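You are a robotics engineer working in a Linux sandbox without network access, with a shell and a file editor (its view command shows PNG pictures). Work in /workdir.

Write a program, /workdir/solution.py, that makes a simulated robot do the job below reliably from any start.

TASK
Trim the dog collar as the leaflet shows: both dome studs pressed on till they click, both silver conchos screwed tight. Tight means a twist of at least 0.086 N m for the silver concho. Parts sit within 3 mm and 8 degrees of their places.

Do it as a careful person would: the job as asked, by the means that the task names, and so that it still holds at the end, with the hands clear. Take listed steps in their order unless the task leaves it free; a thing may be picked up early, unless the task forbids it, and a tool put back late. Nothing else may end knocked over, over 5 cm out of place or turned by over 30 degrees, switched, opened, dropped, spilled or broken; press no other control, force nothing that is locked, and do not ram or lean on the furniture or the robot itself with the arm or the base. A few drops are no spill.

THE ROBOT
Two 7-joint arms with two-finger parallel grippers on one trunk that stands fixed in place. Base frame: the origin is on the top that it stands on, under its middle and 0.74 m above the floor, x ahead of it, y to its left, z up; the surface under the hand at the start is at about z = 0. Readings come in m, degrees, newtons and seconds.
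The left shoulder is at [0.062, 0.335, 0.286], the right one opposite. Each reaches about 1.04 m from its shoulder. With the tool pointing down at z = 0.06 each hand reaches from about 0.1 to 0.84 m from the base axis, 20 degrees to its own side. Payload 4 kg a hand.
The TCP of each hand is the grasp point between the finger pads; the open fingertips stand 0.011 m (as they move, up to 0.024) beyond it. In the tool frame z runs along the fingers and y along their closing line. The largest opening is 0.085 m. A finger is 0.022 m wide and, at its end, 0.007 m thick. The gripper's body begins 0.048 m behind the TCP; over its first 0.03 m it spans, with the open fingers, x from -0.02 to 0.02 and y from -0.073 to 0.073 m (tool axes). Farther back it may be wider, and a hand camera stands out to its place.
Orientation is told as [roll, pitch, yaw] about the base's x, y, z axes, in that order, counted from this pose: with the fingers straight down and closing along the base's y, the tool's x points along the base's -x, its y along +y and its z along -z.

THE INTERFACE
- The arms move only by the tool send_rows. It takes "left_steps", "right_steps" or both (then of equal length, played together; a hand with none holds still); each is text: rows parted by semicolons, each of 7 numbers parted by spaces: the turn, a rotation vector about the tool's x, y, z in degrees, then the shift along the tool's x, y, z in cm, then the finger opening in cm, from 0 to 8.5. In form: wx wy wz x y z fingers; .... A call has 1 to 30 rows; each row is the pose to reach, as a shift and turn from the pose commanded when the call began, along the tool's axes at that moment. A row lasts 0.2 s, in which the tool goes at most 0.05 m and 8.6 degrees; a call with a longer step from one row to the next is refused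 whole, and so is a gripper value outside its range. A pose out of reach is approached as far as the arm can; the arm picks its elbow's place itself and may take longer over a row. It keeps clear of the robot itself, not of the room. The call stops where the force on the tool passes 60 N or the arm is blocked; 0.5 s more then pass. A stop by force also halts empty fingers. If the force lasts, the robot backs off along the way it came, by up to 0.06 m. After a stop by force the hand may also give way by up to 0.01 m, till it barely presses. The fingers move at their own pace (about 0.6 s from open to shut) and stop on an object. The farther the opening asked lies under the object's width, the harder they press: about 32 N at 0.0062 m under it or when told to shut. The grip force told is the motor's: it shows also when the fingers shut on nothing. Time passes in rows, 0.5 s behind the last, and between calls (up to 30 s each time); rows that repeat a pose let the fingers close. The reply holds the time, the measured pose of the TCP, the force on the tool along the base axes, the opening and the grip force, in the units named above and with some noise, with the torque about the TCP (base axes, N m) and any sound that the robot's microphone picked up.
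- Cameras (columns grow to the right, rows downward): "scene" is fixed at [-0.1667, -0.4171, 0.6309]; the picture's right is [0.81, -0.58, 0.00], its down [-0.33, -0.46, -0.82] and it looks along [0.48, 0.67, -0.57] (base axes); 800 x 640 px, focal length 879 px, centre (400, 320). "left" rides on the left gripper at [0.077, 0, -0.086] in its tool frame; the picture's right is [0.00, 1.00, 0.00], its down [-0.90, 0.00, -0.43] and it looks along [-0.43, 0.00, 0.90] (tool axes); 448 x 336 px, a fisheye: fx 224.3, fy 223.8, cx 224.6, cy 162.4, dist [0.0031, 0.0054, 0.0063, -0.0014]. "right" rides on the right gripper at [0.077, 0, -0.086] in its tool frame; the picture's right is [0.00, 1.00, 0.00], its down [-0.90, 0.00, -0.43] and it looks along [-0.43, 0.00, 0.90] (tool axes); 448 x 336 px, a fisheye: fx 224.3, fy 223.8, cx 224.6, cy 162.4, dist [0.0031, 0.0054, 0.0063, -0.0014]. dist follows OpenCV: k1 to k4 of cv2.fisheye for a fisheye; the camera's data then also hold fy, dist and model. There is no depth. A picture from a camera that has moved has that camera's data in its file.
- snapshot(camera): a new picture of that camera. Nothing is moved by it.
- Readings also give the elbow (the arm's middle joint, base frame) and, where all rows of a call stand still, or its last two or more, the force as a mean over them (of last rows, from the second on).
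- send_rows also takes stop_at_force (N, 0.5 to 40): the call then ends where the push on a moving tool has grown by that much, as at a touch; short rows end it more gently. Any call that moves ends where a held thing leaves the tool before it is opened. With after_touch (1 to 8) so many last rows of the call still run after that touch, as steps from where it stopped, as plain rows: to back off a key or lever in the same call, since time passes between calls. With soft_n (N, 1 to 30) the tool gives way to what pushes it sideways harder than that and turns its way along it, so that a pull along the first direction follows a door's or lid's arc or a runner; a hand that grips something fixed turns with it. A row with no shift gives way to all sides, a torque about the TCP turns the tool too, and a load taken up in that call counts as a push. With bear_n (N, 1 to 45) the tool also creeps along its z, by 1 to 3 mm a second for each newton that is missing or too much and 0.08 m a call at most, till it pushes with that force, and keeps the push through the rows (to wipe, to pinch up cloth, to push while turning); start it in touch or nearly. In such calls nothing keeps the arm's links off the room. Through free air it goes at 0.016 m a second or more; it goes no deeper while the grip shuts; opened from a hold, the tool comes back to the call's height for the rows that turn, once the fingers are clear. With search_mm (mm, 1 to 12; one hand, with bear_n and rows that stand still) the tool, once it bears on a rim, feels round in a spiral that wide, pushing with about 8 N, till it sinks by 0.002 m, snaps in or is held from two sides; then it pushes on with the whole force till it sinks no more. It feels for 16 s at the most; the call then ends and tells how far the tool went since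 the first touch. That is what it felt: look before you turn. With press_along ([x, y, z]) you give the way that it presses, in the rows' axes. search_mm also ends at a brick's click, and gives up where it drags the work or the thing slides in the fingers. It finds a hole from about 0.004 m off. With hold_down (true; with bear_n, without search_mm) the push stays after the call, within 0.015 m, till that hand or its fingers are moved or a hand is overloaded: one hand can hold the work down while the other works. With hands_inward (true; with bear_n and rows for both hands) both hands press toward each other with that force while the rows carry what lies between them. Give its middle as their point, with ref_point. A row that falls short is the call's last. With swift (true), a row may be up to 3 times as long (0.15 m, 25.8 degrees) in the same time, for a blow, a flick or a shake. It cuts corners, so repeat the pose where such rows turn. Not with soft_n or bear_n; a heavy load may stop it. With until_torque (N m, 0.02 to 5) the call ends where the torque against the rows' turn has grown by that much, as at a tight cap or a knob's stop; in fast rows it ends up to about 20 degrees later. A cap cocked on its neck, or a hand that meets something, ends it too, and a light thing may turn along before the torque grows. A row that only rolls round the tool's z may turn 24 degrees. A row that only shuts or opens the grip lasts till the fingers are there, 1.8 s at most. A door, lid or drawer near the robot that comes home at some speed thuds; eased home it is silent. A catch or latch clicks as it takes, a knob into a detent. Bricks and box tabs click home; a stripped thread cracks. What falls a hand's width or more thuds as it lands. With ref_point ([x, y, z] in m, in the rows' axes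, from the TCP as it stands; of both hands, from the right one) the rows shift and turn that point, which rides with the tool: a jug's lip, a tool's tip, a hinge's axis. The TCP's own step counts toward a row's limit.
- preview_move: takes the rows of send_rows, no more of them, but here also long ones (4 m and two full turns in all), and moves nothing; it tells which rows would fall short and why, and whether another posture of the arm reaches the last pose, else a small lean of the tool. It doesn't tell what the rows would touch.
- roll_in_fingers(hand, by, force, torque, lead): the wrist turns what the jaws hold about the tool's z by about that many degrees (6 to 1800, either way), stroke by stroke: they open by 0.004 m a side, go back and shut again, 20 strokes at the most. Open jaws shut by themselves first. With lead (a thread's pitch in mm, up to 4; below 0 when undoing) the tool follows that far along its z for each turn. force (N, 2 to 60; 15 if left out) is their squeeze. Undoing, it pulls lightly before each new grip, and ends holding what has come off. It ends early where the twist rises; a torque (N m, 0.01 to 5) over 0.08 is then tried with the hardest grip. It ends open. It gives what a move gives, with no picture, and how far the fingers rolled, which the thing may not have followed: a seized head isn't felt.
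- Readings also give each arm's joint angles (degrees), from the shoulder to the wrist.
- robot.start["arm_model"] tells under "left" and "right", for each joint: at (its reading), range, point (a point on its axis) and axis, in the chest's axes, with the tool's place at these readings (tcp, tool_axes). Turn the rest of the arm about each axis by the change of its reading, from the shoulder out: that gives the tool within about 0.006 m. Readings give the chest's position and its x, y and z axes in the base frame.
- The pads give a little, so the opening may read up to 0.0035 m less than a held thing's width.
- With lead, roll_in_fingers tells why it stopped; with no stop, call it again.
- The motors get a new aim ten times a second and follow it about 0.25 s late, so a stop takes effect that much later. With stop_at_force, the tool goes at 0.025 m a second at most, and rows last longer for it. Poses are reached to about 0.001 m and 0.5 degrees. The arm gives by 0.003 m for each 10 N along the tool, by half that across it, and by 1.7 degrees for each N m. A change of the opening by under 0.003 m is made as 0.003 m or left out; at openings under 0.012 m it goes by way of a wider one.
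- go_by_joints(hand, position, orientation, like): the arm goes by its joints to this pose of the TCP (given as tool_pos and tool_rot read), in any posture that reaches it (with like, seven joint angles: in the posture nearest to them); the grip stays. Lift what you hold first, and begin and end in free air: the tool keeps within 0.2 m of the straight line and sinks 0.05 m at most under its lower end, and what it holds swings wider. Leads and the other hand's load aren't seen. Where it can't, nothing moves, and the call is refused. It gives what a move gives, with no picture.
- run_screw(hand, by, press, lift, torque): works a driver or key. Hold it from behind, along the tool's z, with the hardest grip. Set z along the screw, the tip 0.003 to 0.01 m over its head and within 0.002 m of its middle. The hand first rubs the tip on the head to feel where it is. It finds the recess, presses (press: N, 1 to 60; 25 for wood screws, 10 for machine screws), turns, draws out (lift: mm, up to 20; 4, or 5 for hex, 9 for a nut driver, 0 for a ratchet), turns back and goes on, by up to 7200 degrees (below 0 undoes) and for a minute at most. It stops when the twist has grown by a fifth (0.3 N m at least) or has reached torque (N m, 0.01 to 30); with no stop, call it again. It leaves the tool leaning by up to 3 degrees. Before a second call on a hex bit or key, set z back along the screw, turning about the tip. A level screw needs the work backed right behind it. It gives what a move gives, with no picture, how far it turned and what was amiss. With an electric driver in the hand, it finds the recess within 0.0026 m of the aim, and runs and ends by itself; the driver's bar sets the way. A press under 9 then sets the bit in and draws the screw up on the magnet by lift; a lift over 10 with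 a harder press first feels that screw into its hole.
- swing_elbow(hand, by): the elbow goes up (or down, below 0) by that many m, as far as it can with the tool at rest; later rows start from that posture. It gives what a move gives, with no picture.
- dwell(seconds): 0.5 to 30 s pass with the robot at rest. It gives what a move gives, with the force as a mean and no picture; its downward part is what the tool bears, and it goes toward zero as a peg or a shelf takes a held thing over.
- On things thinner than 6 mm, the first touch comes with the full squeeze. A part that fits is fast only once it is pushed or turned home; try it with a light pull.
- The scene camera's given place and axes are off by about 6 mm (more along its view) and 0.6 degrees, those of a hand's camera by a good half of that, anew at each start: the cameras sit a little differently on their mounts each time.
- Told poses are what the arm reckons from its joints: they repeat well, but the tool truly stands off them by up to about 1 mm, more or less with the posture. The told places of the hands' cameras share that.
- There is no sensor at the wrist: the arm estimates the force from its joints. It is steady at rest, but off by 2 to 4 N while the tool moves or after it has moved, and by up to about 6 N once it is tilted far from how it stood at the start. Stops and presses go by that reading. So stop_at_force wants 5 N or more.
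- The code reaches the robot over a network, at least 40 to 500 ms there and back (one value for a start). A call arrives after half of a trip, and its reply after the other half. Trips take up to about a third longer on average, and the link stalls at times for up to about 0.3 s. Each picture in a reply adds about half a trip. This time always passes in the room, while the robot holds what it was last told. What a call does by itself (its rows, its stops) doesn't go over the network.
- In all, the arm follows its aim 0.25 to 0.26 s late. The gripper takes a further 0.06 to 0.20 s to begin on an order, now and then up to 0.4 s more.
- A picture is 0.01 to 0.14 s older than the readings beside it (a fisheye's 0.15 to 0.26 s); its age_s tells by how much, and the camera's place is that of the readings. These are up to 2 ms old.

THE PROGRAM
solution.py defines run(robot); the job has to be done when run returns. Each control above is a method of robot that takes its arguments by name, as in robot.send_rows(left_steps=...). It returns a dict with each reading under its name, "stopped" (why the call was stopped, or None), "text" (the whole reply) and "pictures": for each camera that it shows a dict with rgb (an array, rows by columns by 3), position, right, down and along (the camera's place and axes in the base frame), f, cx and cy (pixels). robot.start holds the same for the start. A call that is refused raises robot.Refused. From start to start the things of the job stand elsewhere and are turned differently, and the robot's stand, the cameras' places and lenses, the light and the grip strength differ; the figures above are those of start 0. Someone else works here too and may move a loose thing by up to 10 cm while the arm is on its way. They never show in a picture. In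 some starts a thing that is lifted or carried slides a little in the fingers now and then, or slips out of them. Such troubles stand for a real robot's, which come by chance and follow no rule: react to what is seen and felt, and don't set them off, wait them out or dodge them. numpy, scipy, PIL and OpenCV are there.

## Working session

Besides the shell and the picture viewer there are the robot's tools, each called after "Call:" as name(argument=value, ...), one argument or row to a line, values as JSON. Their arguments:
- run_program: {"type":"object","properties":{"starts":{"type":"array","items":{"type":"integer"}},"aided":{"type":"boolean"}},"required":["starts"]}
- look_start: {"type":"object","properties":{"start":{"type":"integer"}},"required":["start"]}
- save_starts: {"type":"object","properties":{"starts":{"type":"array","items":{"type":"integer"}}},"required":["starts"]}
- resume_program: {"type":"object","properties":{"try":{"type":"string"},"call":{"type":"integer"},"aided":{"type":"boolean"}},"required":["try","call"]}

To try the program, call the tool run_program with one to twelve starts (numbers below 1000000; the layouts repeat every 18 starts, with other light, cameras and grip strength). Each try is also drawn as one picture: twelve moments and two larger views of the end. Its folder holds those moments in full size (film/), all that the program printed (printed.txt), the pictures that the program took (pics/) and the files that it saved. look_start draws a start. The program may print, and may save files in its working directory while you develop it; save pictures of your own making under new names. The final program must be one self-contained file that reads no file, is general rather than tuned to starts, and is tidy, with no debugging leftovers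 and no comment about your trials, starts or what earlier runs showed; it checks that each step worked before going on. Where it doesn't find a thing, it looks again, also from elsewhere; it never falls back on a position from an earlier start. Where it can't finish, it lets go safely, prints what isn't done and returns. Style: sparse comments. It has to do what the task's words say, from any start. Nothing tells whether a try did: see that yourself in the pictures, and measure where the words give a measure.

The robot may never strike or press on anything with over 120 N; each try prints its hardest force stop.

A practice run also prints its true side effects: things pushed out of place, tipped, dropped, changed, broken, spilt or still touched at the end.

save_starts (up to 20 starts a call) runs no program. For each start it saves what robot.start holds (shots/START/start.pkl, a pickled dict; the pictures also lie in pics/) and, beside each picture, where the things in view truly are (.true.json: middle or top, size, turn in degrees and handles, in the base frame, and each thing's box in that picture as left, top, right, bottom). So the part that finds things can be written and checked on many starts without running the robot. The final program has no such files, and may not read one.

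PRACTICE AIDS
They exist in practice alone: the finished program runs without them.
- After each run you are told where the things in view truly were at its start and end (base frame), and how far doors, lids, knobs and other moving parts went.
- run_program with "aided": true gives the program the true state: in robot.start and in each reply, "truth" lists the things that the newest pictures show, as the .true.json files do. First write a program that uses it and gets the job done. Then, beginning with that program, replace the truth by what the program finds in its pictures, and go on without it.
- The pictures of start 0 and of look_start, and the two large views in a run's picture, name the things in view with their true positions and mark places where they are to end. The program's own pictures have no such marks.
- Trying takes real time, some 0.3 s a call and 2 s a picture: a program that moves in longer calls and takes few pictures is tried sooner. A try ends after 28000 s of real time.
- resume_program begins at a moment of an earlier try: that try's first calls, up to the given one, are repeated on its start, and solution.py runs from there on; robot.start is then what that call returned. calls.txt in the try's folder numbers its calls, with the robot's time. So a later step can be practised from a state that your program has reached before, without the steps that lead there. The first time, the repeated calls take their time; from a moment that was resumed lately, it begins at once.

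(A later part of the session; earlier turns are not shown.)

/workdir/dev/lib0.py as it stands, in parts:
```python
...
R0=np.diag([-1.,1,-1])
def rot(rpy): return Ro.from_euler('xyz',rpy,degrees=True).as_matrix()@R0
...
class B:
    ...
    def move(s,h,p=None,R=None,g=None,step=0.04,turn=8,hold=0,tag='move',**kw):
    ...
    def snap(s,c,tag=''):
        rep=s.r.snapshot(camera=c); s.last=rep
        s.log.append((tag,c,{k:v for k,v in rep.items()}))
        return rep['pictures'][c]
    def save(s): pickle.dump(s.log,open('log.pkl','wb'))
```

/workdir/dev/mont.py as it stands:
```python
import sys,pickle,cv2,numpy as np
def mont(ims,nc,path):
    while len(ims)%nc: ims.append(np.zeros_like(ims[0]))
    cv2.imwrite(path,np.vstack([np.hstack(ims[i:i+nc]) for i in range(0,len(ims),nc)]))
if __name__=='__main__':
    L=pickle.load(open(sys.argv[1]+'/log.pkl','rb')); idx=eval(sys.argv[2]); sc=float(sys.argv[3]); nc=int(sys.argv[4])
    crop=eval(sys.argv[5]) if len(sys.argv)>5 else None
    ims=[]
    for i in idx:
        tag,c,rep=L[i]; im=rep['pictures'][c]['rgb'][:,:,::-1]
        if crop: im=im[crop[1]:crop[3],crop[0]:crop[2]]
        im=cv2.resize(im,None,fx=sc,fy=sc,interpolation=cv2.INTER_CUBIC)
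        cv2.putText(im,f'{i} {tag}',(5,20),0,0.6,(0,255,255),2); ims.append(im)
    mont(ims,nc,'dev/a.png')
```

View /workdir/dev/b.png

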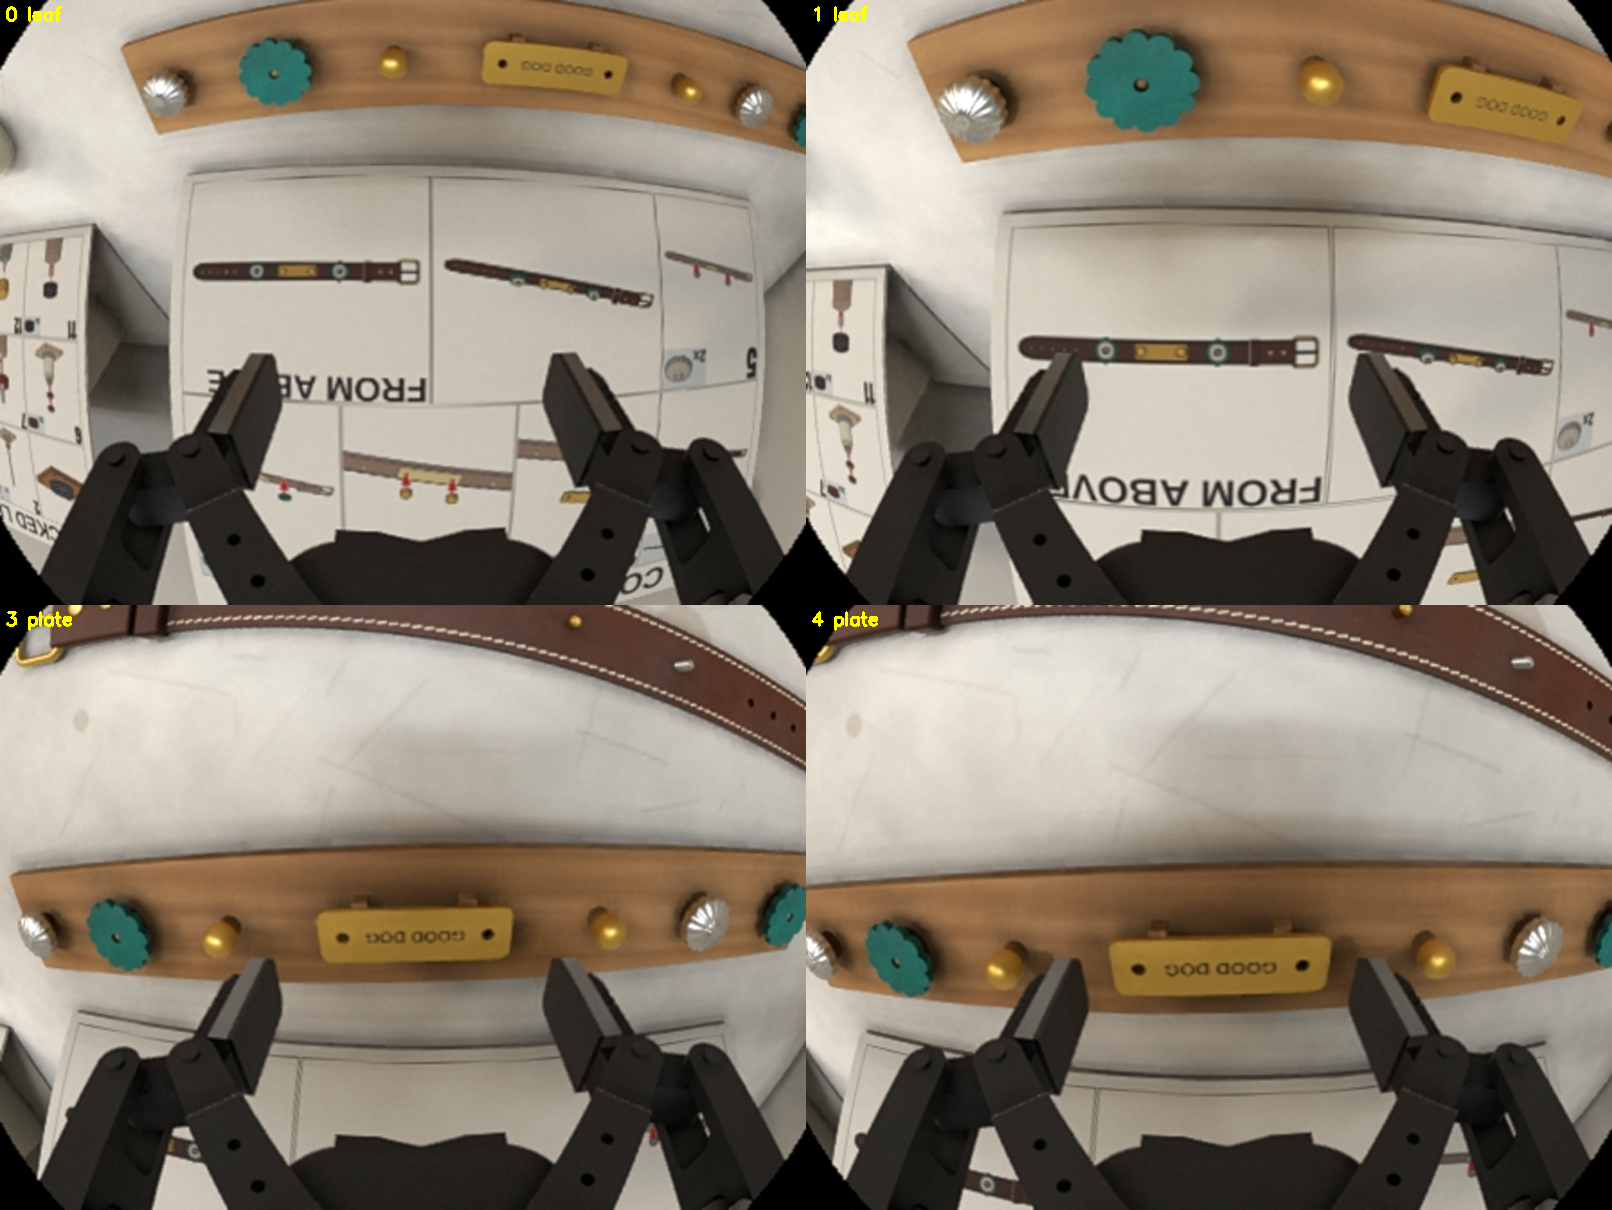

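View /workdir/dev/a.png

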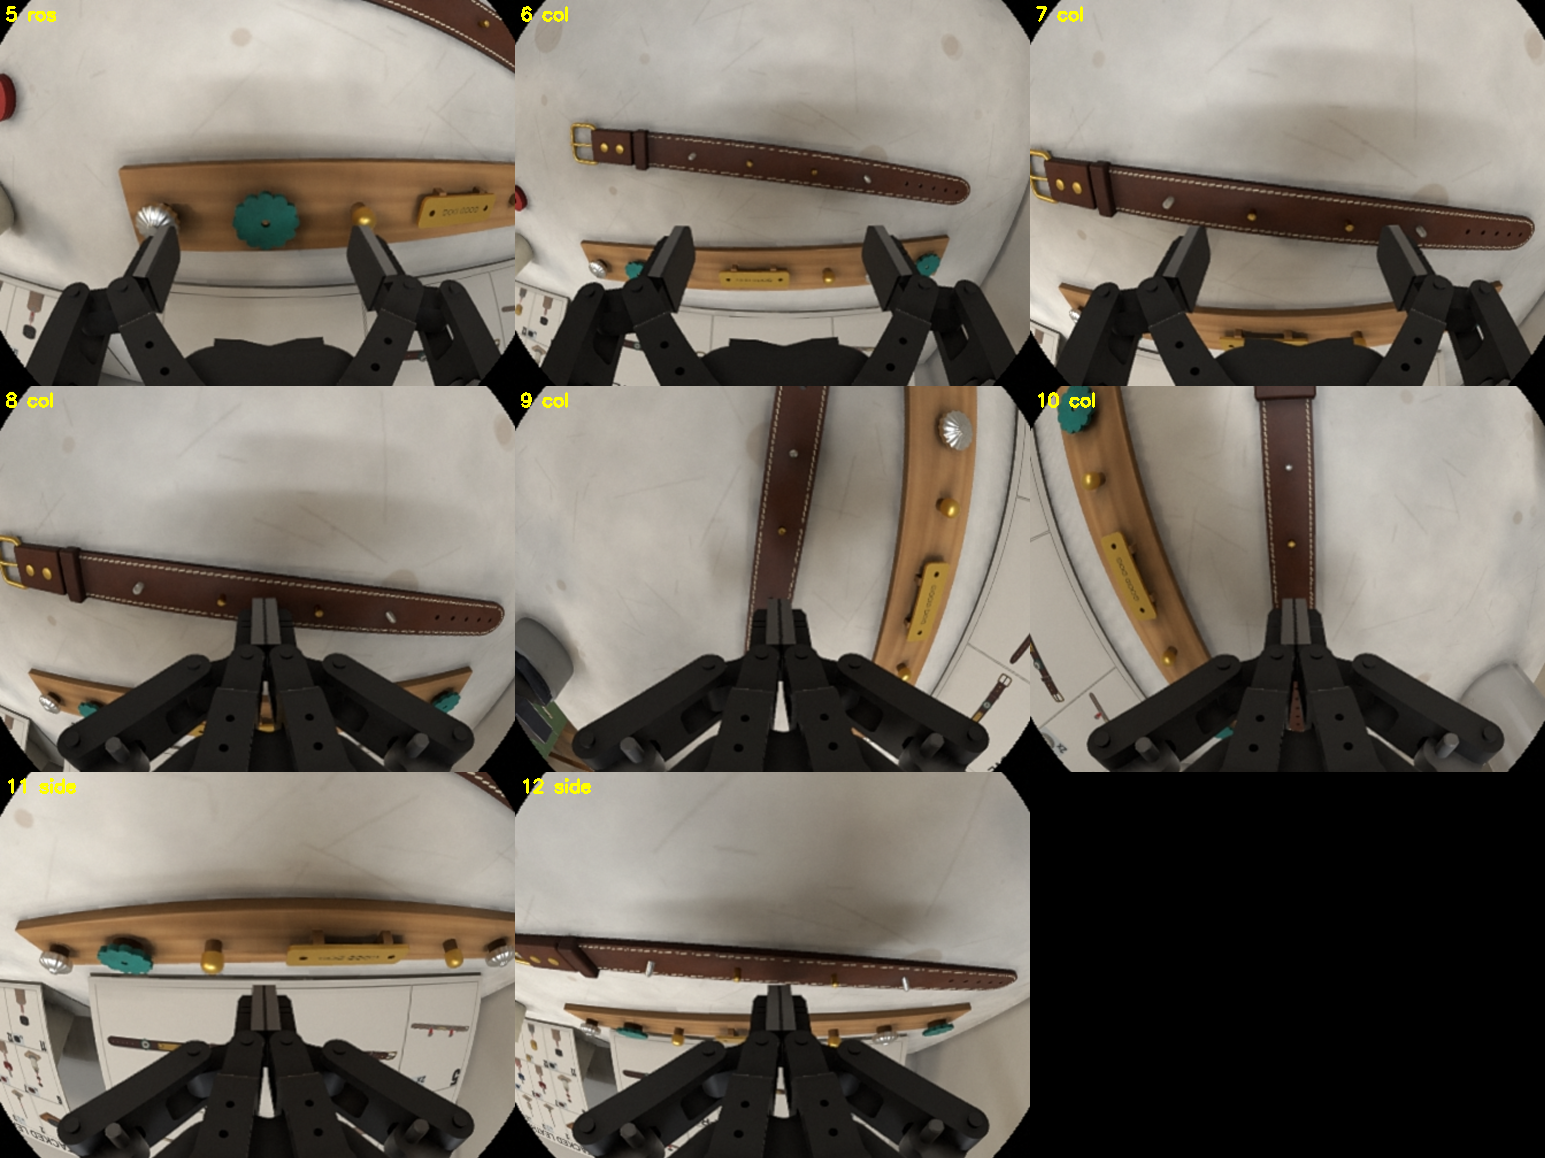

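```bash
cd /workdir; python3 -c "
import json
S={}
for s in range(18):
    for x in json.load(open(f'shots/{s}/pics/000_right.true.json'))['things']:
        S.setdefault(x['name'],set()).add((tuple(x['size']),tuple(x['foot_top_z'])))
for k,v in S.items(): print(k,v)
import pickle
for s in range(18):
    d=pickle.load(open(f'shots/{s}/start.pkl','rb'))
    print(s,d['chest position'],[(c,p['f'],p.get('fy'),p['cx'],p['cy'],p['rgb'].shape[:2]) for c,p in d['pictures'].items()],d['left_joint angles'])
"
cat dev/lib0.py > solution.py; cat >> solution.py <<'E'
def run(robot):
    b=B(robot); T=robot.start['truth']
    h='right'
    def cam_at(c,R): return np.array(c)-R@np.array([0.077,0,-0.086])
    b.move(h,[0.35,0.05,0.2],rot([0,0,0]))
    for y in (0.088,0.0,-0.07):
        for yaw in (0,50,-50):
            R=rot([0,0,yaw]); b.move(h,[0.425,y,0.055],R,hold=2); b.snap(h,'top')
    b.move(h,[0.35,0.05,0.08],rot([0,0,0]))
    for y in (0.03,0.12,0.2):
        for yaw in (0,60,-60):
            R=rot([0,0,yaw]); b.move(h,[0.30,y,0.04],R,hold=2); b.snap(h,'top')
    b.move(h,[0.35,0.05,0.1],rot([0,0,0]))
    R=rot([0,-55,0])
    b.move(h,cam_at([0.33,0.088,0.1],R),R)
    for y in (0.088,0.011,-0.045,-0.107):
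        b.move(h,cam_at([0.355,y,0.045],R),R,hold=2); b.snap(h,'side')
    b.move(h,cam_at([0.25,0.0,0.1],R),R)
    for y in (-0.04,0.036,0.09,0.14,0.19):
        b.move(h,cam_at([0.24+0.14*(y-0.111),y,0.04],R),R,hold=2); b.snap(h,'side')
    b.move(h,cam_at([0.25,0.1,0.15],R),R)
    b.move(h,[0.293,0.111,0.2],rot([0,0,0]),hold=2)
    b.save()
E
```

```text
dog collar {((0.425, 0.046, 0.014), (-0.001, 0.013))}
brass plate {((0.072, 0.022, 0.002), (0.017, 0.02))}
leather rosette {((0.036, 0.036, 0.004), (0.017, 0.021))}
silver concho {((0.023, 0.023, 0.011), (0.017, 0.028))}
dome stud {((0.013, 0.013, 0.01), (0.017, 0.027))}
peg board {((0.445, 0.06, 0.02), (0.0, 0.02))}
collar leaflet {((0.42, 0.193, 0.265), (0.0, 0.265))}
leather ring {((0.034, 0.034, 0.011), (0.0, 0.011)), ((0.031, 0.031, 0.011), (0.0, 0.011)), ((0.036, 0.036, 0.011), (0.0, 0.011))}
maul head {((0.054, 0.054, 0.062), (0.0, 0.062))}
maul leaflet {((0.42, 0.193, 0.265), (0.0, 0.265))}
0 [-0.0001, 0.0, 0.2858] [('scene', 879.2, None, 400.0, 320.0, (640, 800)), ('right', 224.3, 223.8, 224.6, 162.4, (336, 448)), ('left', 224.3, 223.8, 224.6, 162.4, (336, 448))] [16.5, -13.4, 2.5, 126.9, 0.6, 66.6, 165.6]
1 [0.0, 0.0002, 0.2857] [('scene', 879.2, None, 400.0, 320.0, (640, 800)), ('right', 224.3, 223.8, 224.6, 162.4, (336, 448)), ('left', 224.3, 223.8, 224.6, 162.4, (336, 448))] [20.1, 12.4, 53.9, 95.2, -10.2, 77.5, -144.6]
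2 [-0.0001, 0.0, 0.2858] [('scene', 867.9, None, 400.0, 320.0, (640, 800)), ('right', 224.3, 223.8, 224.6, 162.4, (336, 448)), ('left', 224.3, 223.8, 224.6, 162.4, (336, 448))] [-93.5, -21.4, -65.8, 116.1, -20.3, 74.1, -144.9]
3 [0.0001, 0.0001, 0.2857] [('scene', 800.9, None, 400.0, 320.0, (640, 800)), ('right', 224.3, 223.8, 224.6, 162.4, (336, 448)), ('left', 224.3, 223.8, 224.6, 162.4, (336, 448))] [-57.1, -26.4, -38.6, 126.8, -16.7, 75.0, -154.1]
4 [-0.0002, -0.0001, 0.2859] [('scene', 771.8, None, 400.0, 320.0, (640, 800)), ('right', 224.3, 223.8, 224.6, 162.4, (336, 448)), ('left', 224.3, 223.8, 224.6, 162.4, (336, 448))] [-128.8, -43.9, -72.5, 97.7, -41.6, 96.3, -123.0]
5 [-0.0, 0.0003, 0.286] [('scene', 879.2, None, 400.0, 320.0, (640, 800)), ('right', 224.3, 223.8, 224.6, 162.4, (336, 448)), ('left', 224.3, 223.8, 224.6, 162.4, (336, 448))] [-66.1, -28.1, -45.5, 128.8, -20.5, 72.9, -149.6]
6 [0.0, -0.0, 0.2858] [('scene', 879.2, None, 400.0, 320.0, (640, 800)), ('right', 224.3, 223.8, 224.6, 162.4, (336, 448)), ('left', 224.3, 223.8, 224.6, 162.4, (336, 448))] [-129.2, -41.6, -80.2, 106.5, -41.2, 83.9, -122.6]
7 [-0.0, 0.0, 0.2858] [('scene', 366.9, None, 400.0, 320.0, (640, 800)), ('right', 224.3, 223.8, 224.6, 162.4, (336, 448)), ('left', 224.3, 223.8, 224.6, 162.4, (336, 448))] [-112.1, -40.6, -53.2, 113.0, -31.5, 93.6, -115.5]
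8 [0.0, -0.0001, 0.286] [('scene', 879.2, None, 400.0, 320.0, (640, 800)), ('right', 224.3, 223.8, 224.6, 162.4, (336, 448)), ('left', 224.3, 223.8, 224.6, 162.4, (336, 448))] [-128.5, -42.4, -83.1, 105.5, -42.5, 83.1, -125.9]
9 [0.0, 0.0001, 0.2857] [('scene', 797.0, None, 400.0, 320.0, (640, 800)), ('right', 224.3, 223.8, 224.6, 162.4, (336, 448)), ('left', 224.3, 223.8, 224.6, 162.4, (336, 448))] [-109.0, -40.0, -61.5, 100.1, -35.0, 99.6, -132.4]
10 [0.0001, -0.0, 0.286] [('scene', 879.2, None, 400.0, 320.0, (640, 800)), ('right', 224.3, 223.8, 224.6, 162.4, (336, 448)), ('left', 224.3, 223.8, 224.6, 162.4, (336, 448))] [-76.0, -36.9, -32.5, 121.2, -18.8, 91.1, -131.4]
11 [-0.0002, -0.0, 0.2857] [('scene', 879.2, None, 400.0, 320.0, (640, 800)), ('right', 224.3, 223.8, 224.6, 162.4, (336, 448)), ('left', 224.3, 223.8, 224.6, 162.4, (336, 448))] [-12.9, 18.1, -26.0, 95.1, 8.5, 68.7, 164.8]
12 [0.0, 0.0, 0.2857] [('scene', 879.2, None, 400.0, 320.0, (640, 800)), ('right', 224.3, 223.8, 224.6, 162.4, (336, 448)), ('left', 224.3, 223.8, 224.6, 162.4, (336, 448))] [-80.1, -35.9, -48.8, 127.1, -26.6, 79.6, -137.4]
13 [-0.0, -0.0002, 0.2857] [('scene', 876.8, None, 400.0, 320.0, (640, 800)), ('right', 224.3, 223.8, 224.6, 162.4, (336, 448)), ('left', 224.3, 223.8, 224.6, 162.4, (336, 448))] [14.6, 5.7, 21.3, 95.6, -2.1, 79.2, -172.9]
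14 [-0.0001, 0.0002, 0.2857] [('scene', 879.2, None, 400.0, 320.0, (640, 800)), ('right', 224.3, 223.8, 224.6, 162.4, (336, 448)), ('left', 224.3, 223.8, 224.6, 162.4, (336, 448))] [31.2, 25.0, 56.8, 82.1, -20.9, 83.9, -154.7]
15 [-0.0, 0.0, 0.2857] [('scene', 879.2, None, 400.0, 320.0, (640, 800)), ('right', 224.3, 223.8, 224.6, 162.4, (336, 448)), ('left', 224.3, 223.8, 224.6, 162.4, (336, 448))] [-100.5, -21.6, -77.3, 118.2, -22.8, 68.4, -147.1]
16 [-0.0, -0.0001, 0.2858] [('scene', 775.5, None, 400.0, 320.0, (640, 800)), ('right', 224.3, 223.8, 224.6, 162.4, (336, 448)), ('left', 224.3, 223.8, 224.6, 162.4, (336, 448))] [-8.9, 5.6, 24.9, 94.4, -2.4, 80.6, -146.0]
17 [-0.0001, -0.0, 0.2858] [('scene', 809.2, None, 400.0, 320.0, (640, 800)), ('right', 224.3, 223.8, 224.6, 162.4, (336, 448)), ('left', 224.3, 223.8, 224.6, 162.4, (336, 448))] [34.9, 13.6, 43.4, 103.8, -10.2, 66.5, -168.2]
```

Call:
run_program(
  starts=[13],
  aided=true,
)

```text
start 13: the program ran to its end; ended at 97 s after 61 calls; force stops 0; side effects: none; picture: runs/004_start13/film.png
truly, at the start (base frame, m): dog collar middle [0.293, 0.111, 0.006], turned 82.0 degrees; brass plate middle [0.412, 0.088, 0.018], turned -88.0 degrees; leather rosette middle [0.406, 0.283, 0.019], turned -88.0 degrees; leather rosette middle [0.416, -0.045, 0.019], turned -88.0 degrees; silver concho middle [0.408, 0.218, 0.022], turned 92.0 degrees; dome stud middle [0.41, 0.165, 0.022], turned 92.0 degrees; silver concho middle [0.418, -0.107, 0.022], turned 92.0 degrees; dome stud middle [0.415, 0.011, 0.022], turned 92.0 degrees; collar leaflet middle [0.584, 0.081, 0.133], turned -91.0 degrees; peg board middle [0.412, 0.09, 0.01], turned -88.0 degrees; maul head middle [0.42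, -0.295, 0.031], turned -90.0 degrees; leather ring middle [0.33, -0.24, 0.006], turned -90.0 degrees; leather ring middle [0.26, -0.24, 0.006], turned -90.0 degrees; leather ring middle [0.33, -0.31, 0.006], turned -90.0 degrees; leather ring middle [0.26, -0.31, 0.006], turned -90.0 degrees
truly, at the end (base frame, m): dog collar middle [0.293, 0.111, 0.006], turned 82.0 degrees; brass plate middle [0.412, 0.088, 0.018], turned -88.0 degrees; leather rosette middle [0.406, 0.283, 0.019], turned -88.0 degrees; leather rosette middle [0.416, -0.045, 0.019], turned -88.0 degrees; silver concho middle [0.408, 0.218, 0.022], turned 92.0 degrees; dome stud middle [0.41, 0.165, 0.022], turned 92.0 degrees; silver concho middle [0.418, -0.107, 0.022], turned 92.0 degrees; dome stud middle [0.415, 0.011, 0.022], turned 92.0 degrees; peg board middle [0.412, 0.09, 0.01], turned -88.0 degrees; collar leaflet middle [0.584, 0.081, 0.133], turned -91.0 degrees; leather ring middle [0.26, -0.24, 0.006], turned -90.0 degrees; leather ring middle [0.33, -0.24, 0.006], turned -90.0 degrees
4.8, 0.9] stop None []
    | right joints allow a turn about the tool's z of: [190.0, -250.0]
move t 77.1 [0.4696, -0.045, 0.0592] [0.0, -55.2, -0.2] F [-0.9, 1.8, -0.6] T [-0.11, -0.04, -0.11] w 0.0853 0.1 J [76.8, 52.7, 20.9, 129.8, 124.0, 41.1, -11.7] stop None []
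    | right joints allow a turn about the tool's z of: [210.0, -250.0]
move t 79.0 [0.4698, -0.1071, 0.0595] [0.1, -55.2, -0.3] F [-1.5, 1.6, -1.2] T [-0.03, -0.15, -0.11] w 0.0853 0.1 J [68.7, 53.2, 18.2, 139.3, 137.1, 51.1, -22.3] stop None []
    | right joints allow a turn about the tool's z of: [200.0, -240.0]
move t 81.8 [0.3654, -0.0009, 0.1136] [0.0, -55.1, -0.2] F [0.9, 1.5, 0.1] T [-0.13, 0.25, -0.08] w 0.0853 0.1 J [97.3, 43.1, 22.3, 128.9, 89.5, 39.3, 12.1] stop None []
    | right joints allow a turn about the tool's z of: [180.0, -160.0]
move t 84.2 [0.3332, -0.0398, 0.0542] [0.0, -55.1, -0.2] F [0.2, 0.9, 0.5] T [0.06, 0.25, -0.11] w 0.0853 0.1 J [94.2, 52.7, 10.8, 135.4, 99.6, 47.4, -10.8] stop None []
    | right joints allow a turn about the tool's z of: [160.0, -120.0]
move t 86.1 [0.3436, 0.0351, 0.0537] [0.0, -55.1, -0.2] F [-0.8, 1.0, -1.1] T [-0.03, -0.21, -0.04] w 0.0853 0.1 J [93.7, 52.6, 11.7, 121.6, 87.6, 45.8, 8.1] stop None []
    | right joints allow a turn about the tool's z of: [180.0, -160.0]
move t 88.0 [0.3514, 0.0898, 0.0538] [0.0, -55.2, -0.2] F [-1.4, 0.6, -0.2] T [0.0, 0.01, -0.07] w 0.0853 0.0 J [91.8, 54.1, 10.1, 111.1, 80.3, 47.7, 20.0] stop None []
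    | right joints allow a turn about the tool's z of: [140.0, -150.0]
move t 89.9 [0.3587, 0.1394, 0.0531] [0.0, -55.1, -0.2] F [-1.6, 1.0, -0.3] T [-0.05, -0.12, -0.04] w 0.0853 0.2 J [89.8, 56.3, 8.3, 101.0, 75.0, 50.4, 29.6] stop None []
    | right joints allow a turn about the tool's z of: [120.0, -140.0]
move t 91.9 [0.3651, 0.19, 0.0535] [0.0, -55.1, -0.2] F [0.3, 0.3, -0.7] T [0.08, 0.02, -0.06] w 0.0853 0.1 J [88.0, 59.4, 6.2, 89.9, 70.4, 53.8, 38.7] stop None []
    | right joints allow a turn about the tool's z of: [130.0, -140.0]
move t 93.9 [0.3639, 0.0997, 0.1634] [0.1, -55.1, -0.2] F [0.5, 1.3, 0.4] T [0.0, 0.22, -0.06] w 0.0853 0.0 J [88.6, 39.8, 7.8, 109.0, 72.1, 53.0, 39.4] stop None []
    | right joints allow a turn about the tool's z of: [200.0, -140.0]
move t 96.5 [0.2925, 0.1107, 0.2] [0.1, -0.2, 0.0] F [1.6, -0.1, 0.9] T [0.01, 0.19, -0.09] w 0.0853 0.1 J [45.7, 33.7, -26.9, 84.6, 16.2, 65.5, 104.5] stop None []
    | right joints allow a turn about the tool's z of: [340.0, -110.0]
```

```bash
cd /workdir; python3 dev/mont.py runs/004_start13 "range(18,27)" 2 3 "(100,20,348,190)"
```

```text
(no output)
```

View /workdir/dev/a.png

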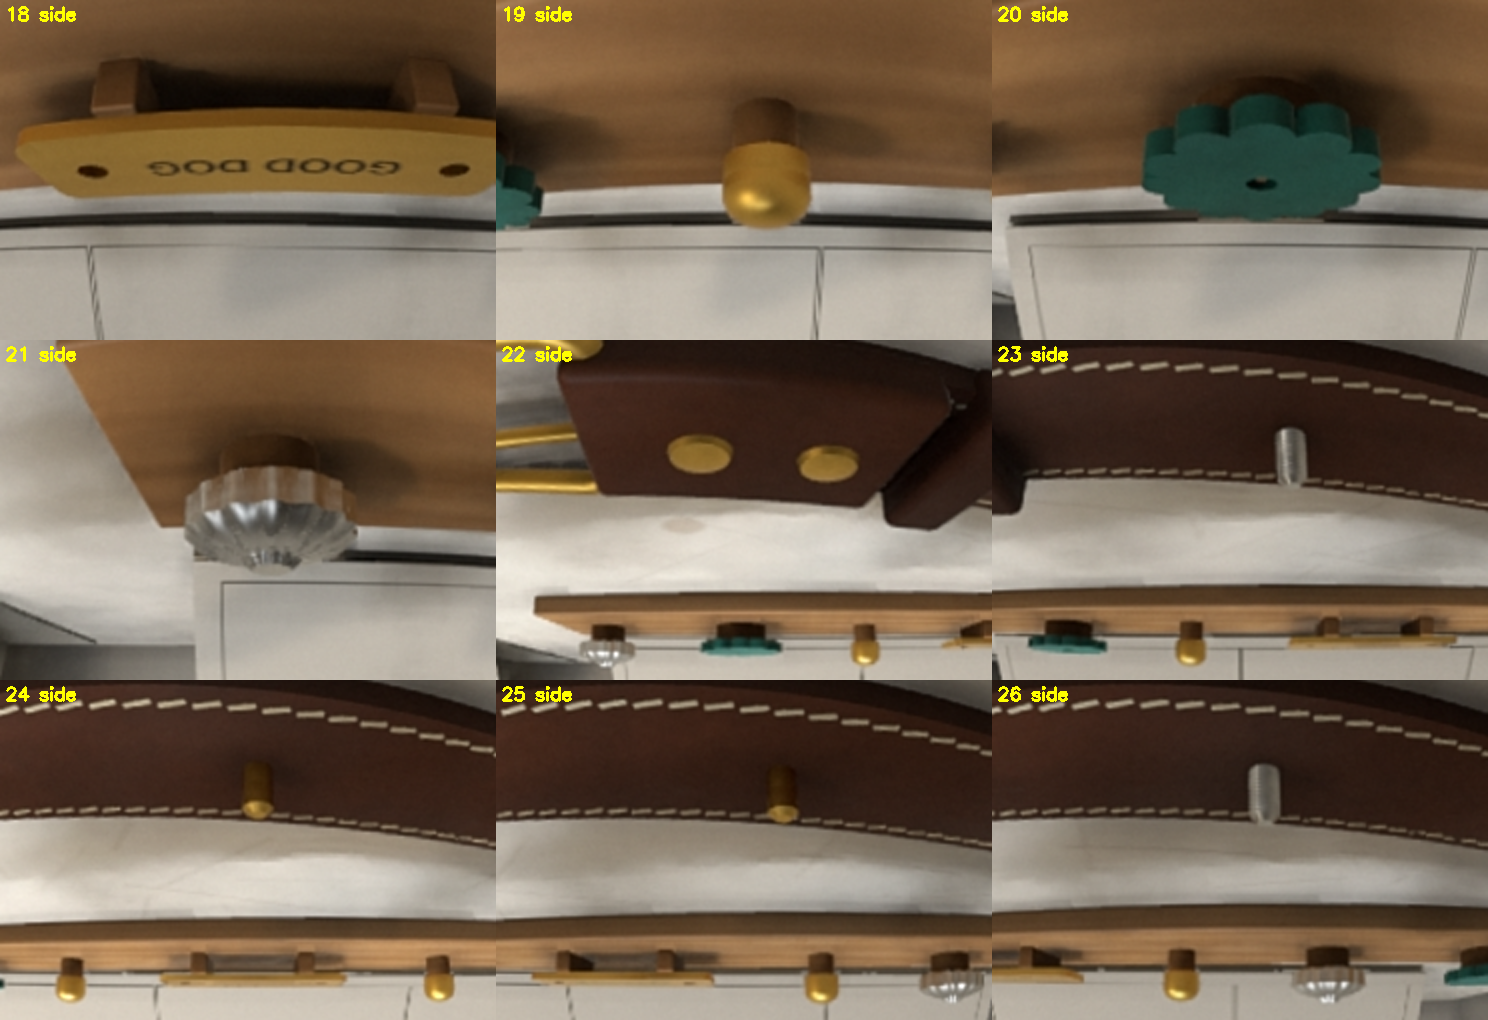

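```bash
cd /workdir; python3 -c "
import pickle,cv2,numpy as np,sys
sys.path.insert(0,'dev')
from mont import mont
ims=[]
for s in range(18):
  for cam in ('right','left'):
    im=pickle.load(open(f'shots/{s}/start.pkl','rb'))['pictures'][cam]['rgb'][:,:,::-1].copy()
    im=cv2.resize(im[:230],None,fx=.6,fy=.6,interpolation=cv2.INTER_AREA)
    cv2.putText(im,str(s)+cam[0],(5,20),0,0.6,(0,255,255),2); ims.append(im)
mont(ims,6,'dev/a.png')
"
```

```text
(no output)
```

View /workdir/dev/a.png

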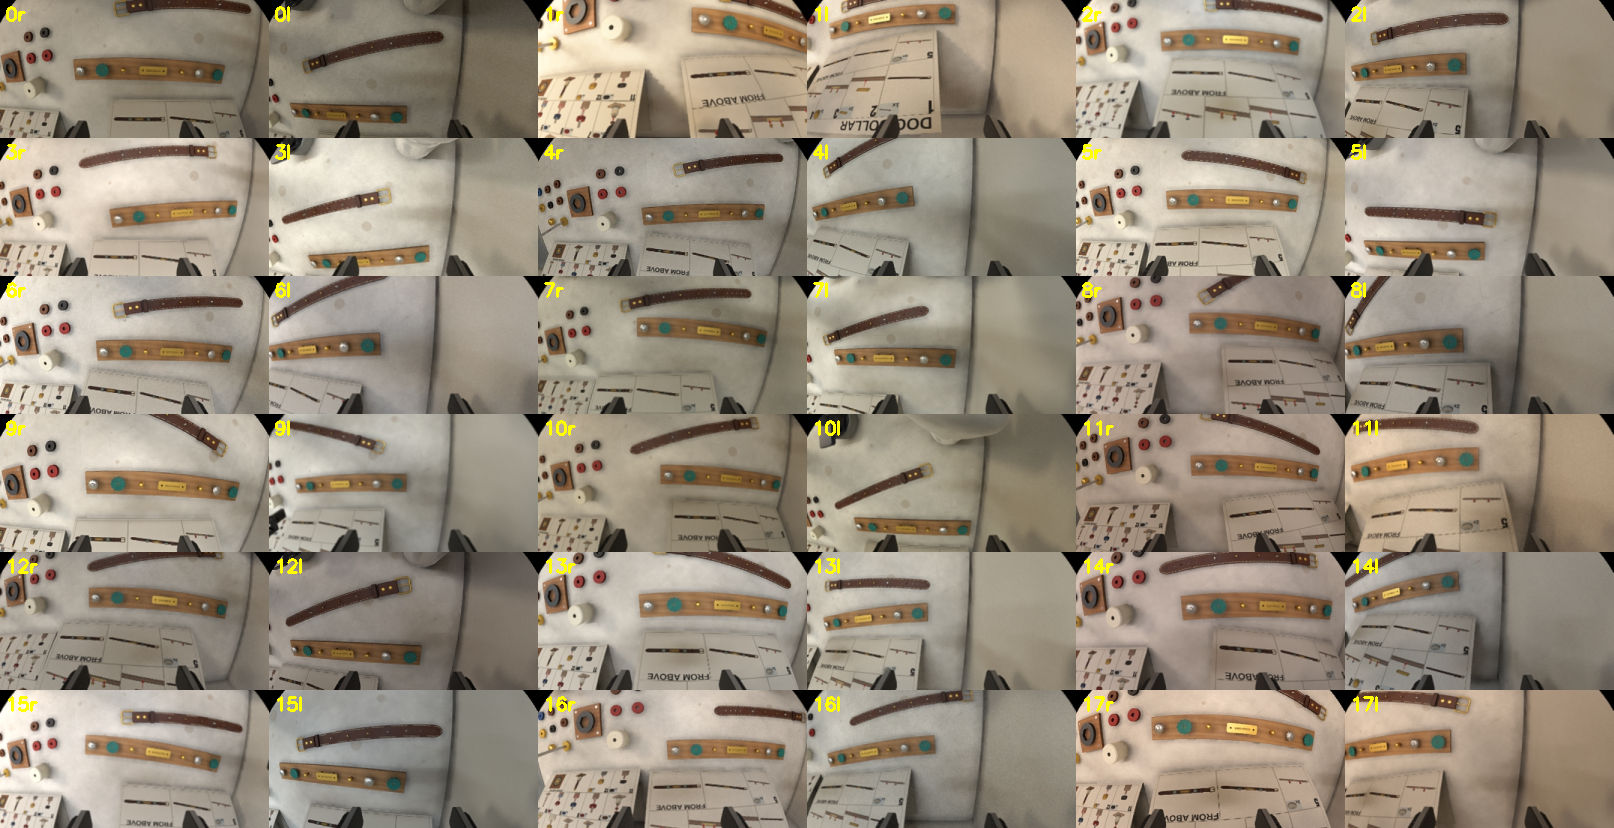

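```bash
cd /workdir; cat > dev/cam0.py <<'E'
import pickle,cv2,numpy as np
from scipy.spatial.transform import Rotation as Ro
from scipy.optimize import least_squares
class V:
    def __init__(s,pic):
        s.rgb=pic['rgb']; s.p0=np.array(pic['position'],float)
        M=np.array([pic['right'],pic['down'],pic['along']],float).T
        u,_,vt=np.linalg.svd(M); s.R0=u@vt
        s.f=np.array([pic['f'],pic.get('fy',pic['f'])]); s.c=np.array([pic['cx'],pic['cy']]); s.k=np.array(pic['dist'])
        s.set(np.zeros(6))
    def set(s,e):
        s.p=s.p0+s.R0@e[:3]; s.R=s.R0@Ro.from_rotvec(e[3:6]).as_matrix()
    def proj(s,P):
        q=(np.asarray(P)-s.p)@s.R; r=np.hypot(q[...,0],q[...,1])+1e-12; t=np.arctan2(r,q[...,2]); t2=t*t
        d=t*(1+t2*(s.k[0]+t2*(s.k[1]+t2*(s.k[2]+t2*s.k[3]))))
        return q[...,:2]*(d/r)[...,None]*s.f+s.c
    def ray(s,uv):
        m=(np.asarray(uv,float)-s.c)/s.f; d=np.linalg.norm(m,axis=-1)+1e-12; t=d.copy()
        for _ in range(6):
            t2=t*t; t=d/(1+t2*(s.k[0]+t2*(s.k[1]+t2*(s.k[2]+t2*s.k[3]))))
        return np.concatenate([m*(np.sin(t)/d)[...,None],np.cos(t)[...,None]],-1)@s.R.T
    def hit(s,uv,z):
        r=s.ray(uv); return s.p+r*((z-s.p[2])/r[...,2])[...,None]
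    def patch(s,o,ex,ey,nx,ny,img=None):
        i,j=np.meshgrid(np.arange(nx)-(nx-1)/2,np.arange(ny)-(ny-1)/2)
        uv=s.proj(np.asarray(o)+i[...,None]*np.asarray(ex)+j[...,None]*np.asarray(ey)).astype(np.float32)
        return cv2.remap(s.rgb if img is None else img,uv[...,0],uv[...,1],cv2.INTER_CUBIC)
def load(run): return [V(r['pictures'][c]) for t,c,r in pickle.load(open(run+'/log.pkl','rb'))]
E
cat > dev/t1.py <<'E'
import sys; sys.path.insert(0,'dev')
from cam0 import *; from mont import mont
vs=load('runs/004_start13')
u=np.array([np.cos(np.radians(82)),np.sin(np.radians(82)),0]); n=np.array([-u[1],u[0],0])
ims=[vs[i].patch([0.293,0.111,0.004],u*3e-4,-n*3e-4,1500,170)[:,:,::-1] for i in (9,10,12,13,15,16)]
mont(ims,1,'dev/a.png')
E
python3 dev/t1.py
```

```text
(no output)
```

View /workdir/dev/a.png

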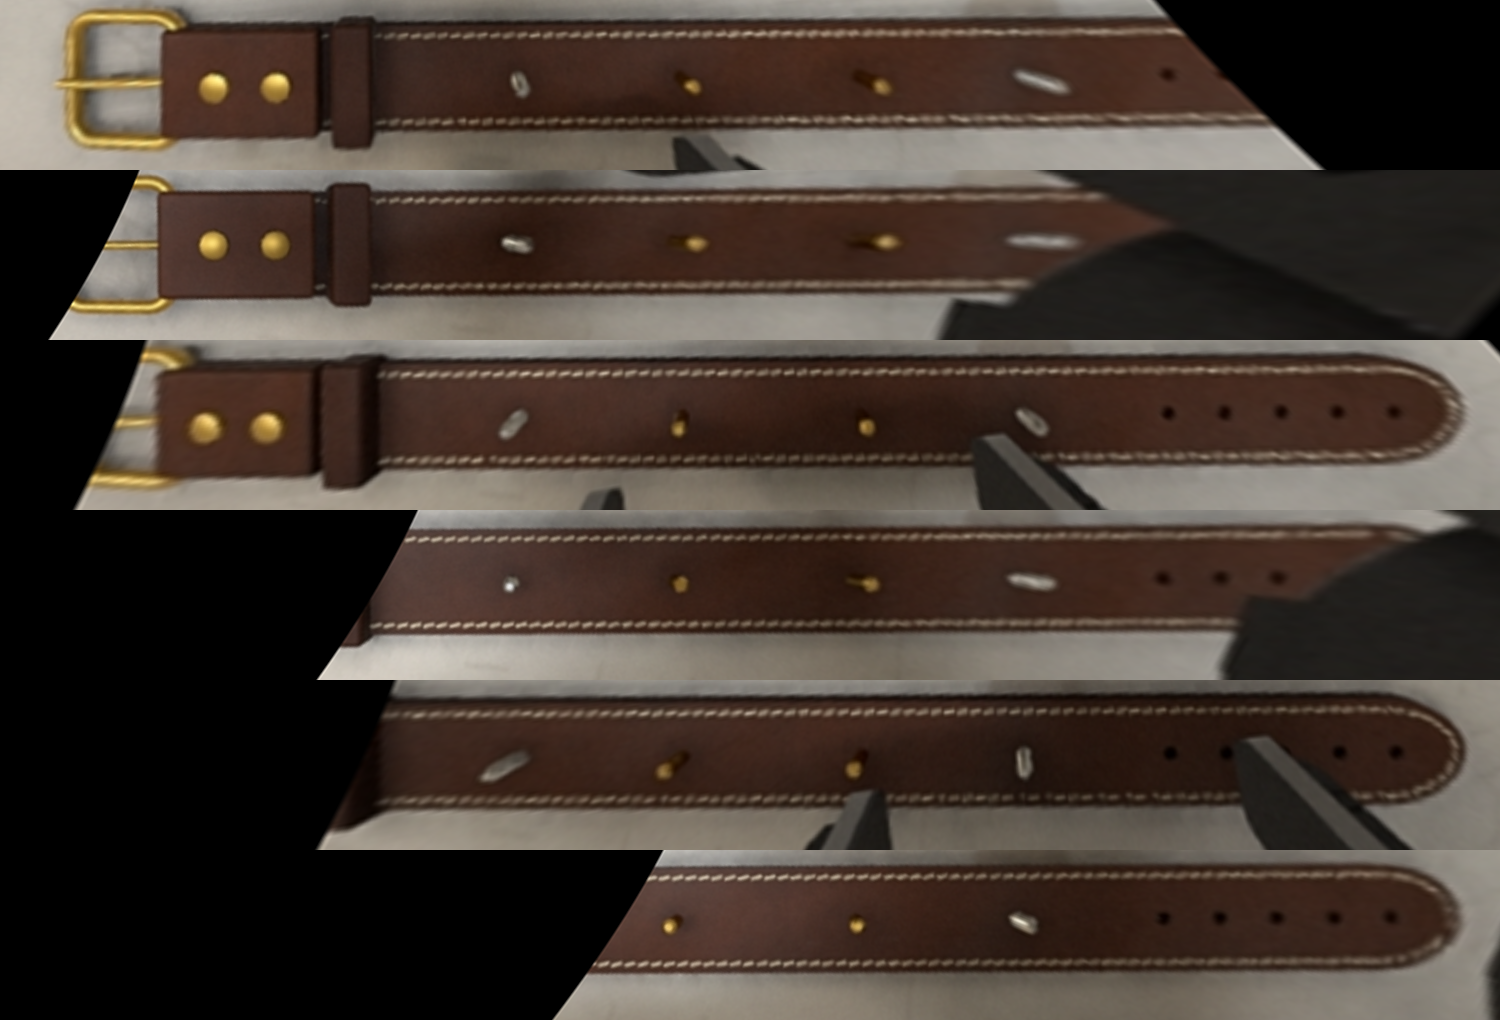

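```bash
cd /workdir; cat > dev/t2.py <<'E'
import sys; sys.path.insert(0,'dev')
from cam0 import *; from mont import mont
np.set_printoptions(precision=3,suppress=True,linewidth=160)
vs=load('runs/004_start13')[:18]+load('runs/003_start13')[2:8]
mask=np.median([cv2.cvtColor(v.rgb,cv2.COLOR_RGB2GRAY) for v in vs],0)<55
mask=cv2.dilate(mask.astype(np.uint8),np.ones((9,9)))>0
for v in vs: v.g=np.log(v.rgb.astype(np.float32).mean(2)+10)
def fr(c,yaw): 
    u=np.array([np.cos(np.radians(yaw)),np.sin(np.radians(yaw)),0]); return np.array([*c,0]),u,np.array([-u[1],u[0],0])
o,u,n=fr([.293,.111],82); Z=np.array([0,0,1.])
P=[o+u*s+Z*.004 for s in (.126,.143,.160,.177,.194)]+[o+u*s+Z*.0095 for s in(-.161,-.142)]
o,u,n=fr([.412,.088],-88)
P+=[o+u*s+Z*.0194 for s in(-.027,.027,-.013,0,.013)]+[np.array([.416,-.045,.021]),np.array([.406,.283,.021])]
P=np.array(P); e=np.zeros(6); px=3e-4
for it in range(5):
    obs=[]
    for j,p in enumerate(P):
        c=[]
        for i,v in enumerate(vs):
            uv=v.proj(p); r=(p-v.p); d=np.linalg.norm(r)
            if 12<uv[0]<436 and 12<uv[1]<324 and not mask[int(uv[1]),int(uv[0])] and -r[2]/d>0.6: c.append((d,i))
        c.sort()
        if len(c)<3: continue
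        N=31; M=20 if it<2 else 6
        T=vs[c[0][1]].patch(p,[px,0,0],[0,px,0],N,N,vs[c[0][1]].g)
        if j not in (9,10,11):
            g=np.exp(-(np.hypot(*np.mgrid[-15:16,-15:16])/(.002/px if j not in(5,6) else .004/px))**4).astype(np.float32); T=g if j in(5,6) else -g
        for d,i in c:
            S=vs[i].patch(p,[px,0,0],[0,px,0],N+2*M,N+2*M,vs[i].g)
            r=cv2.matchTemplate(S,T,cv2.TM_CCOEFF_NORMED); _,mx,_,(a,b)=cv2.minMaxLoc(r)
            if mx<0.6 or not(0<a<2*M and 0<b<2*M): continue
            da=.5*(r[b,a-1]-r[b,a+1])/(r[b,a-1]+r[b,a+1]-2*mx); db=.5*(r[b-1,a]-r[b+1,a])/(r[b-1,a]+r[b+1,a]-2*mx)
            obs.append((i,j,*vs[i].proj(p+px*np.array([a+da-M,b+db-M,0]))))
    obs=np.array(obs); I=obs[:,0].astype(int); J=obs[:,1].astype(int)
    def res(x):
        Q=x[6:].reshape(-1,3); out=np.zeros((len(obs),2))
        for i,v in enumerate(vs):
            v.set(x[:6]); out[I==i]=v.proj(Q[J[I==i]])-obs[I==i,2:]
        return np.r_[out.ravel(),(Q-P).ravel()*1]
    s=least_squares(res,np.r_[e,P.ravel()],loss='soft_l1',f_scale=.3,x_scale=1e-3); r=res(s.x)[:2*len(obs)].reshape(-1,2)
    e=s.x[:6]; P=s.x[6:].reshape(-1,3)
    print(it,len(obs),'e',e[:3]*1e3,np.degrees(e[3:]),'med',np.median(np.linalg.norm(r,axis=1)))
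print(P*1e3)
for i in range(len(vs)): print(i,(I==i).sum(),r[I==i].mean(0) if (I==i).any() else '',end=' | ')
print(); print(np.linalg.norm(np.diff(P[:5],axis=0),axis=1)*1e3,np.linalg.norm(P[7]-P[8])*1e3,np.linalg.norm(P[5]-P[6])*1e3)
np.savez('dev/cal13.npz',e=e,P=P)
E
python3 dev/t2.py
```

```text
0 109 e [-2.946 -7.835 17.22 ] [0.03  0.109 0.015] med 0.21096809182284829
1 110 e [-2.957 -8.414 18.499] [0.039 0.115 0.016] med 0.2069370585815688
2 109 e [-2.94  -8.254 18.166] [0.041 0.107 0.019] med 0.20038520190752437
3 109 e [-2.94  -8.239 18.134] [0.041 0.107 0.019] med 0.19988467915298483
4 109 e [-2.941 -8.259 18.176] [0.041 0.108 0.019] med 0.19927370143685444
[[307.946 234.123 -16.591]
 [310.188 250.937 -16.596]
 [312.393 267.665 -16.491]
 [314.861 284.62  -16.448]
 [317.13  301.583 -16.573]
 [270.101 -49.08  -13.155]
 [272.51  -31.172 -12.973]
 [410.381 115.351  -1.801]
 [412.091  61.381  -1.806]
 [412.234  97.879  -1.556]
 [410.523  86.224  -1.586]
 [411.022  73.802  -1.599]
 [415.721 -44.53    0.83 ]
 [406.    283.     21.   ]]
0 8 [-0.101 -0.053] | 1 6 [ 0.061 -0.005] | 2 5 [-0.11   0.049] | 3 6 [-0.105  0.169] | 4 3 [ 0.298 -0.707] | 5 8 [ 0.172 -0.226] | 6 3 [-0.027  0.069] | 7 3 [-0.194 -0.277] | 8 3 [-0.269 -0.085] | 9 2 [-0.013  0.014] | 10 2 [-0.178  0.242] | 11 0  | 12 3 [0.103 0.086] | 13 0  | 14 2 [-0.847  0.076] | 15 3 [0.113 0.173] | 16 4 [ 0.067 -0.042] | 17 5 [-0.03  -0.017] | 18 13 [0.074 0.104] | 19 8 [0.11  0.124] | 20 6 [-0.101 -0.071] | 21 4 [-0.081 -0.023] | 22 10 [0.001 0.013] | 23 2 [ 0.108 -0.037] | 
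[16.963 16.873 17.134 17.115] 53.9972118555849 18.069830996711584
```

```bash
cd /workdir; cat > dev/t3.py <<'E'
import sys; sys.path.insert(0,'dev')
from cam0 import *; from mont import mont
np.set_printoptions(precision=3,suppress=True,linewidth=160)
vs=load('runs/004_start13'); c=np.load('dev/cal13.npz'); e=c['e'].copy(); P=c['P'].copy()
dz=0.0195-P[10,2]; P[:,2]+=dz; e[:3]-=dz*np.array([0,-0.43,0.903]); print(e[:3]*1e3)
for v in vs: v.set(e)
u=P[4]-P[6]; u[2]=0; u/=np.linalg.norm(u); n=np.array([-u[1],u[0],0]); Z=np.array([0,0,1.])
print(np.degrees(np.arctan2(u[1],u[0])))
o=P[0]*[1,1,0]-u*0.118
def grid(im,px,cx,cy,step):
    im=np.ascontiguousarray(im[:,:,::-1]); im=(255*(im/255.)**.7).astype(np.uint8); H,W=im.shape[:2]; ov=im.copy()
    for k in range(-60,60):
        x=int(round(cx+k*step/px)); y=int(round(cy-k*step/px)); col=(0,255,255) if k%5==0 else (255,200,100)
        cv2.line(ov,(x,0),(x,H),col,1); cv2.line(ov,(0,y),(W,y),col,1)
    return cv2.addWeighted(im,.75,ov,.25,0)
ims=[]; px=5e-5
def side(i,p,z0):
    v=vs[i]; d=p-v.p; d[2]=0; d/=np.linalg.norm(d); ex=np.array([d[1],-d[0],0])
    print(i,'elev',np.degrees(np.arctan2(v.p[2]-z0,np.linalg.norm((p-v.p)[:2]))))
    return grid(v.patch(p*[1,1,0]+Z*z0,ex*px,-Z*px,501,401),px,250,200,1e-3)
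for i,s in((23,-.077),(24,-.027),(25,.027)): ims.append(side(i,o+u*s,.010))
ub=P[8]-P[7]; ub/=np.linalg.norm(ub); pc=(P[7]+P[8])/2
ims.append(side(19,pc+ub*.077,.022)); ims.append(side(21,pc+ub*.195,.022)); ims.append(side(24,pc+ub*.077,.022));ims.append(side(23,pc+ub*.195,.022));ims.append(side(23,pc+ub*.133,.022));ims.append(side(26,o+u*.077,.010))
mont(ims,3,'dev/a.png')
print((P[12]-pc)@ub)
ims=[grid(vs[i].patch(o+u*s+Z*.0045,u*1e-4,-n*1e-4,1501,401),1e-4,750,200,2e-3) for i,s in((9,-.13),(12,0),(15,.14))]
mont(ims,1,'dev/b.png')
E
python3 dev/t3.py
```

```text
[-2.941  0.808 -0.865]
82.36261375803845
23 elev 29.029316159810175
24 elev 29.73936856692061
25 elev 29.138160513124156
19 elev 20.98720296588264
21 elev 20.52232420489934
24 elev 5.492309796018144
23 elev 4.526913709430154
23 elev 5.2411707445463085
26 elev 29.450958162851997
0.1329711920051236
```

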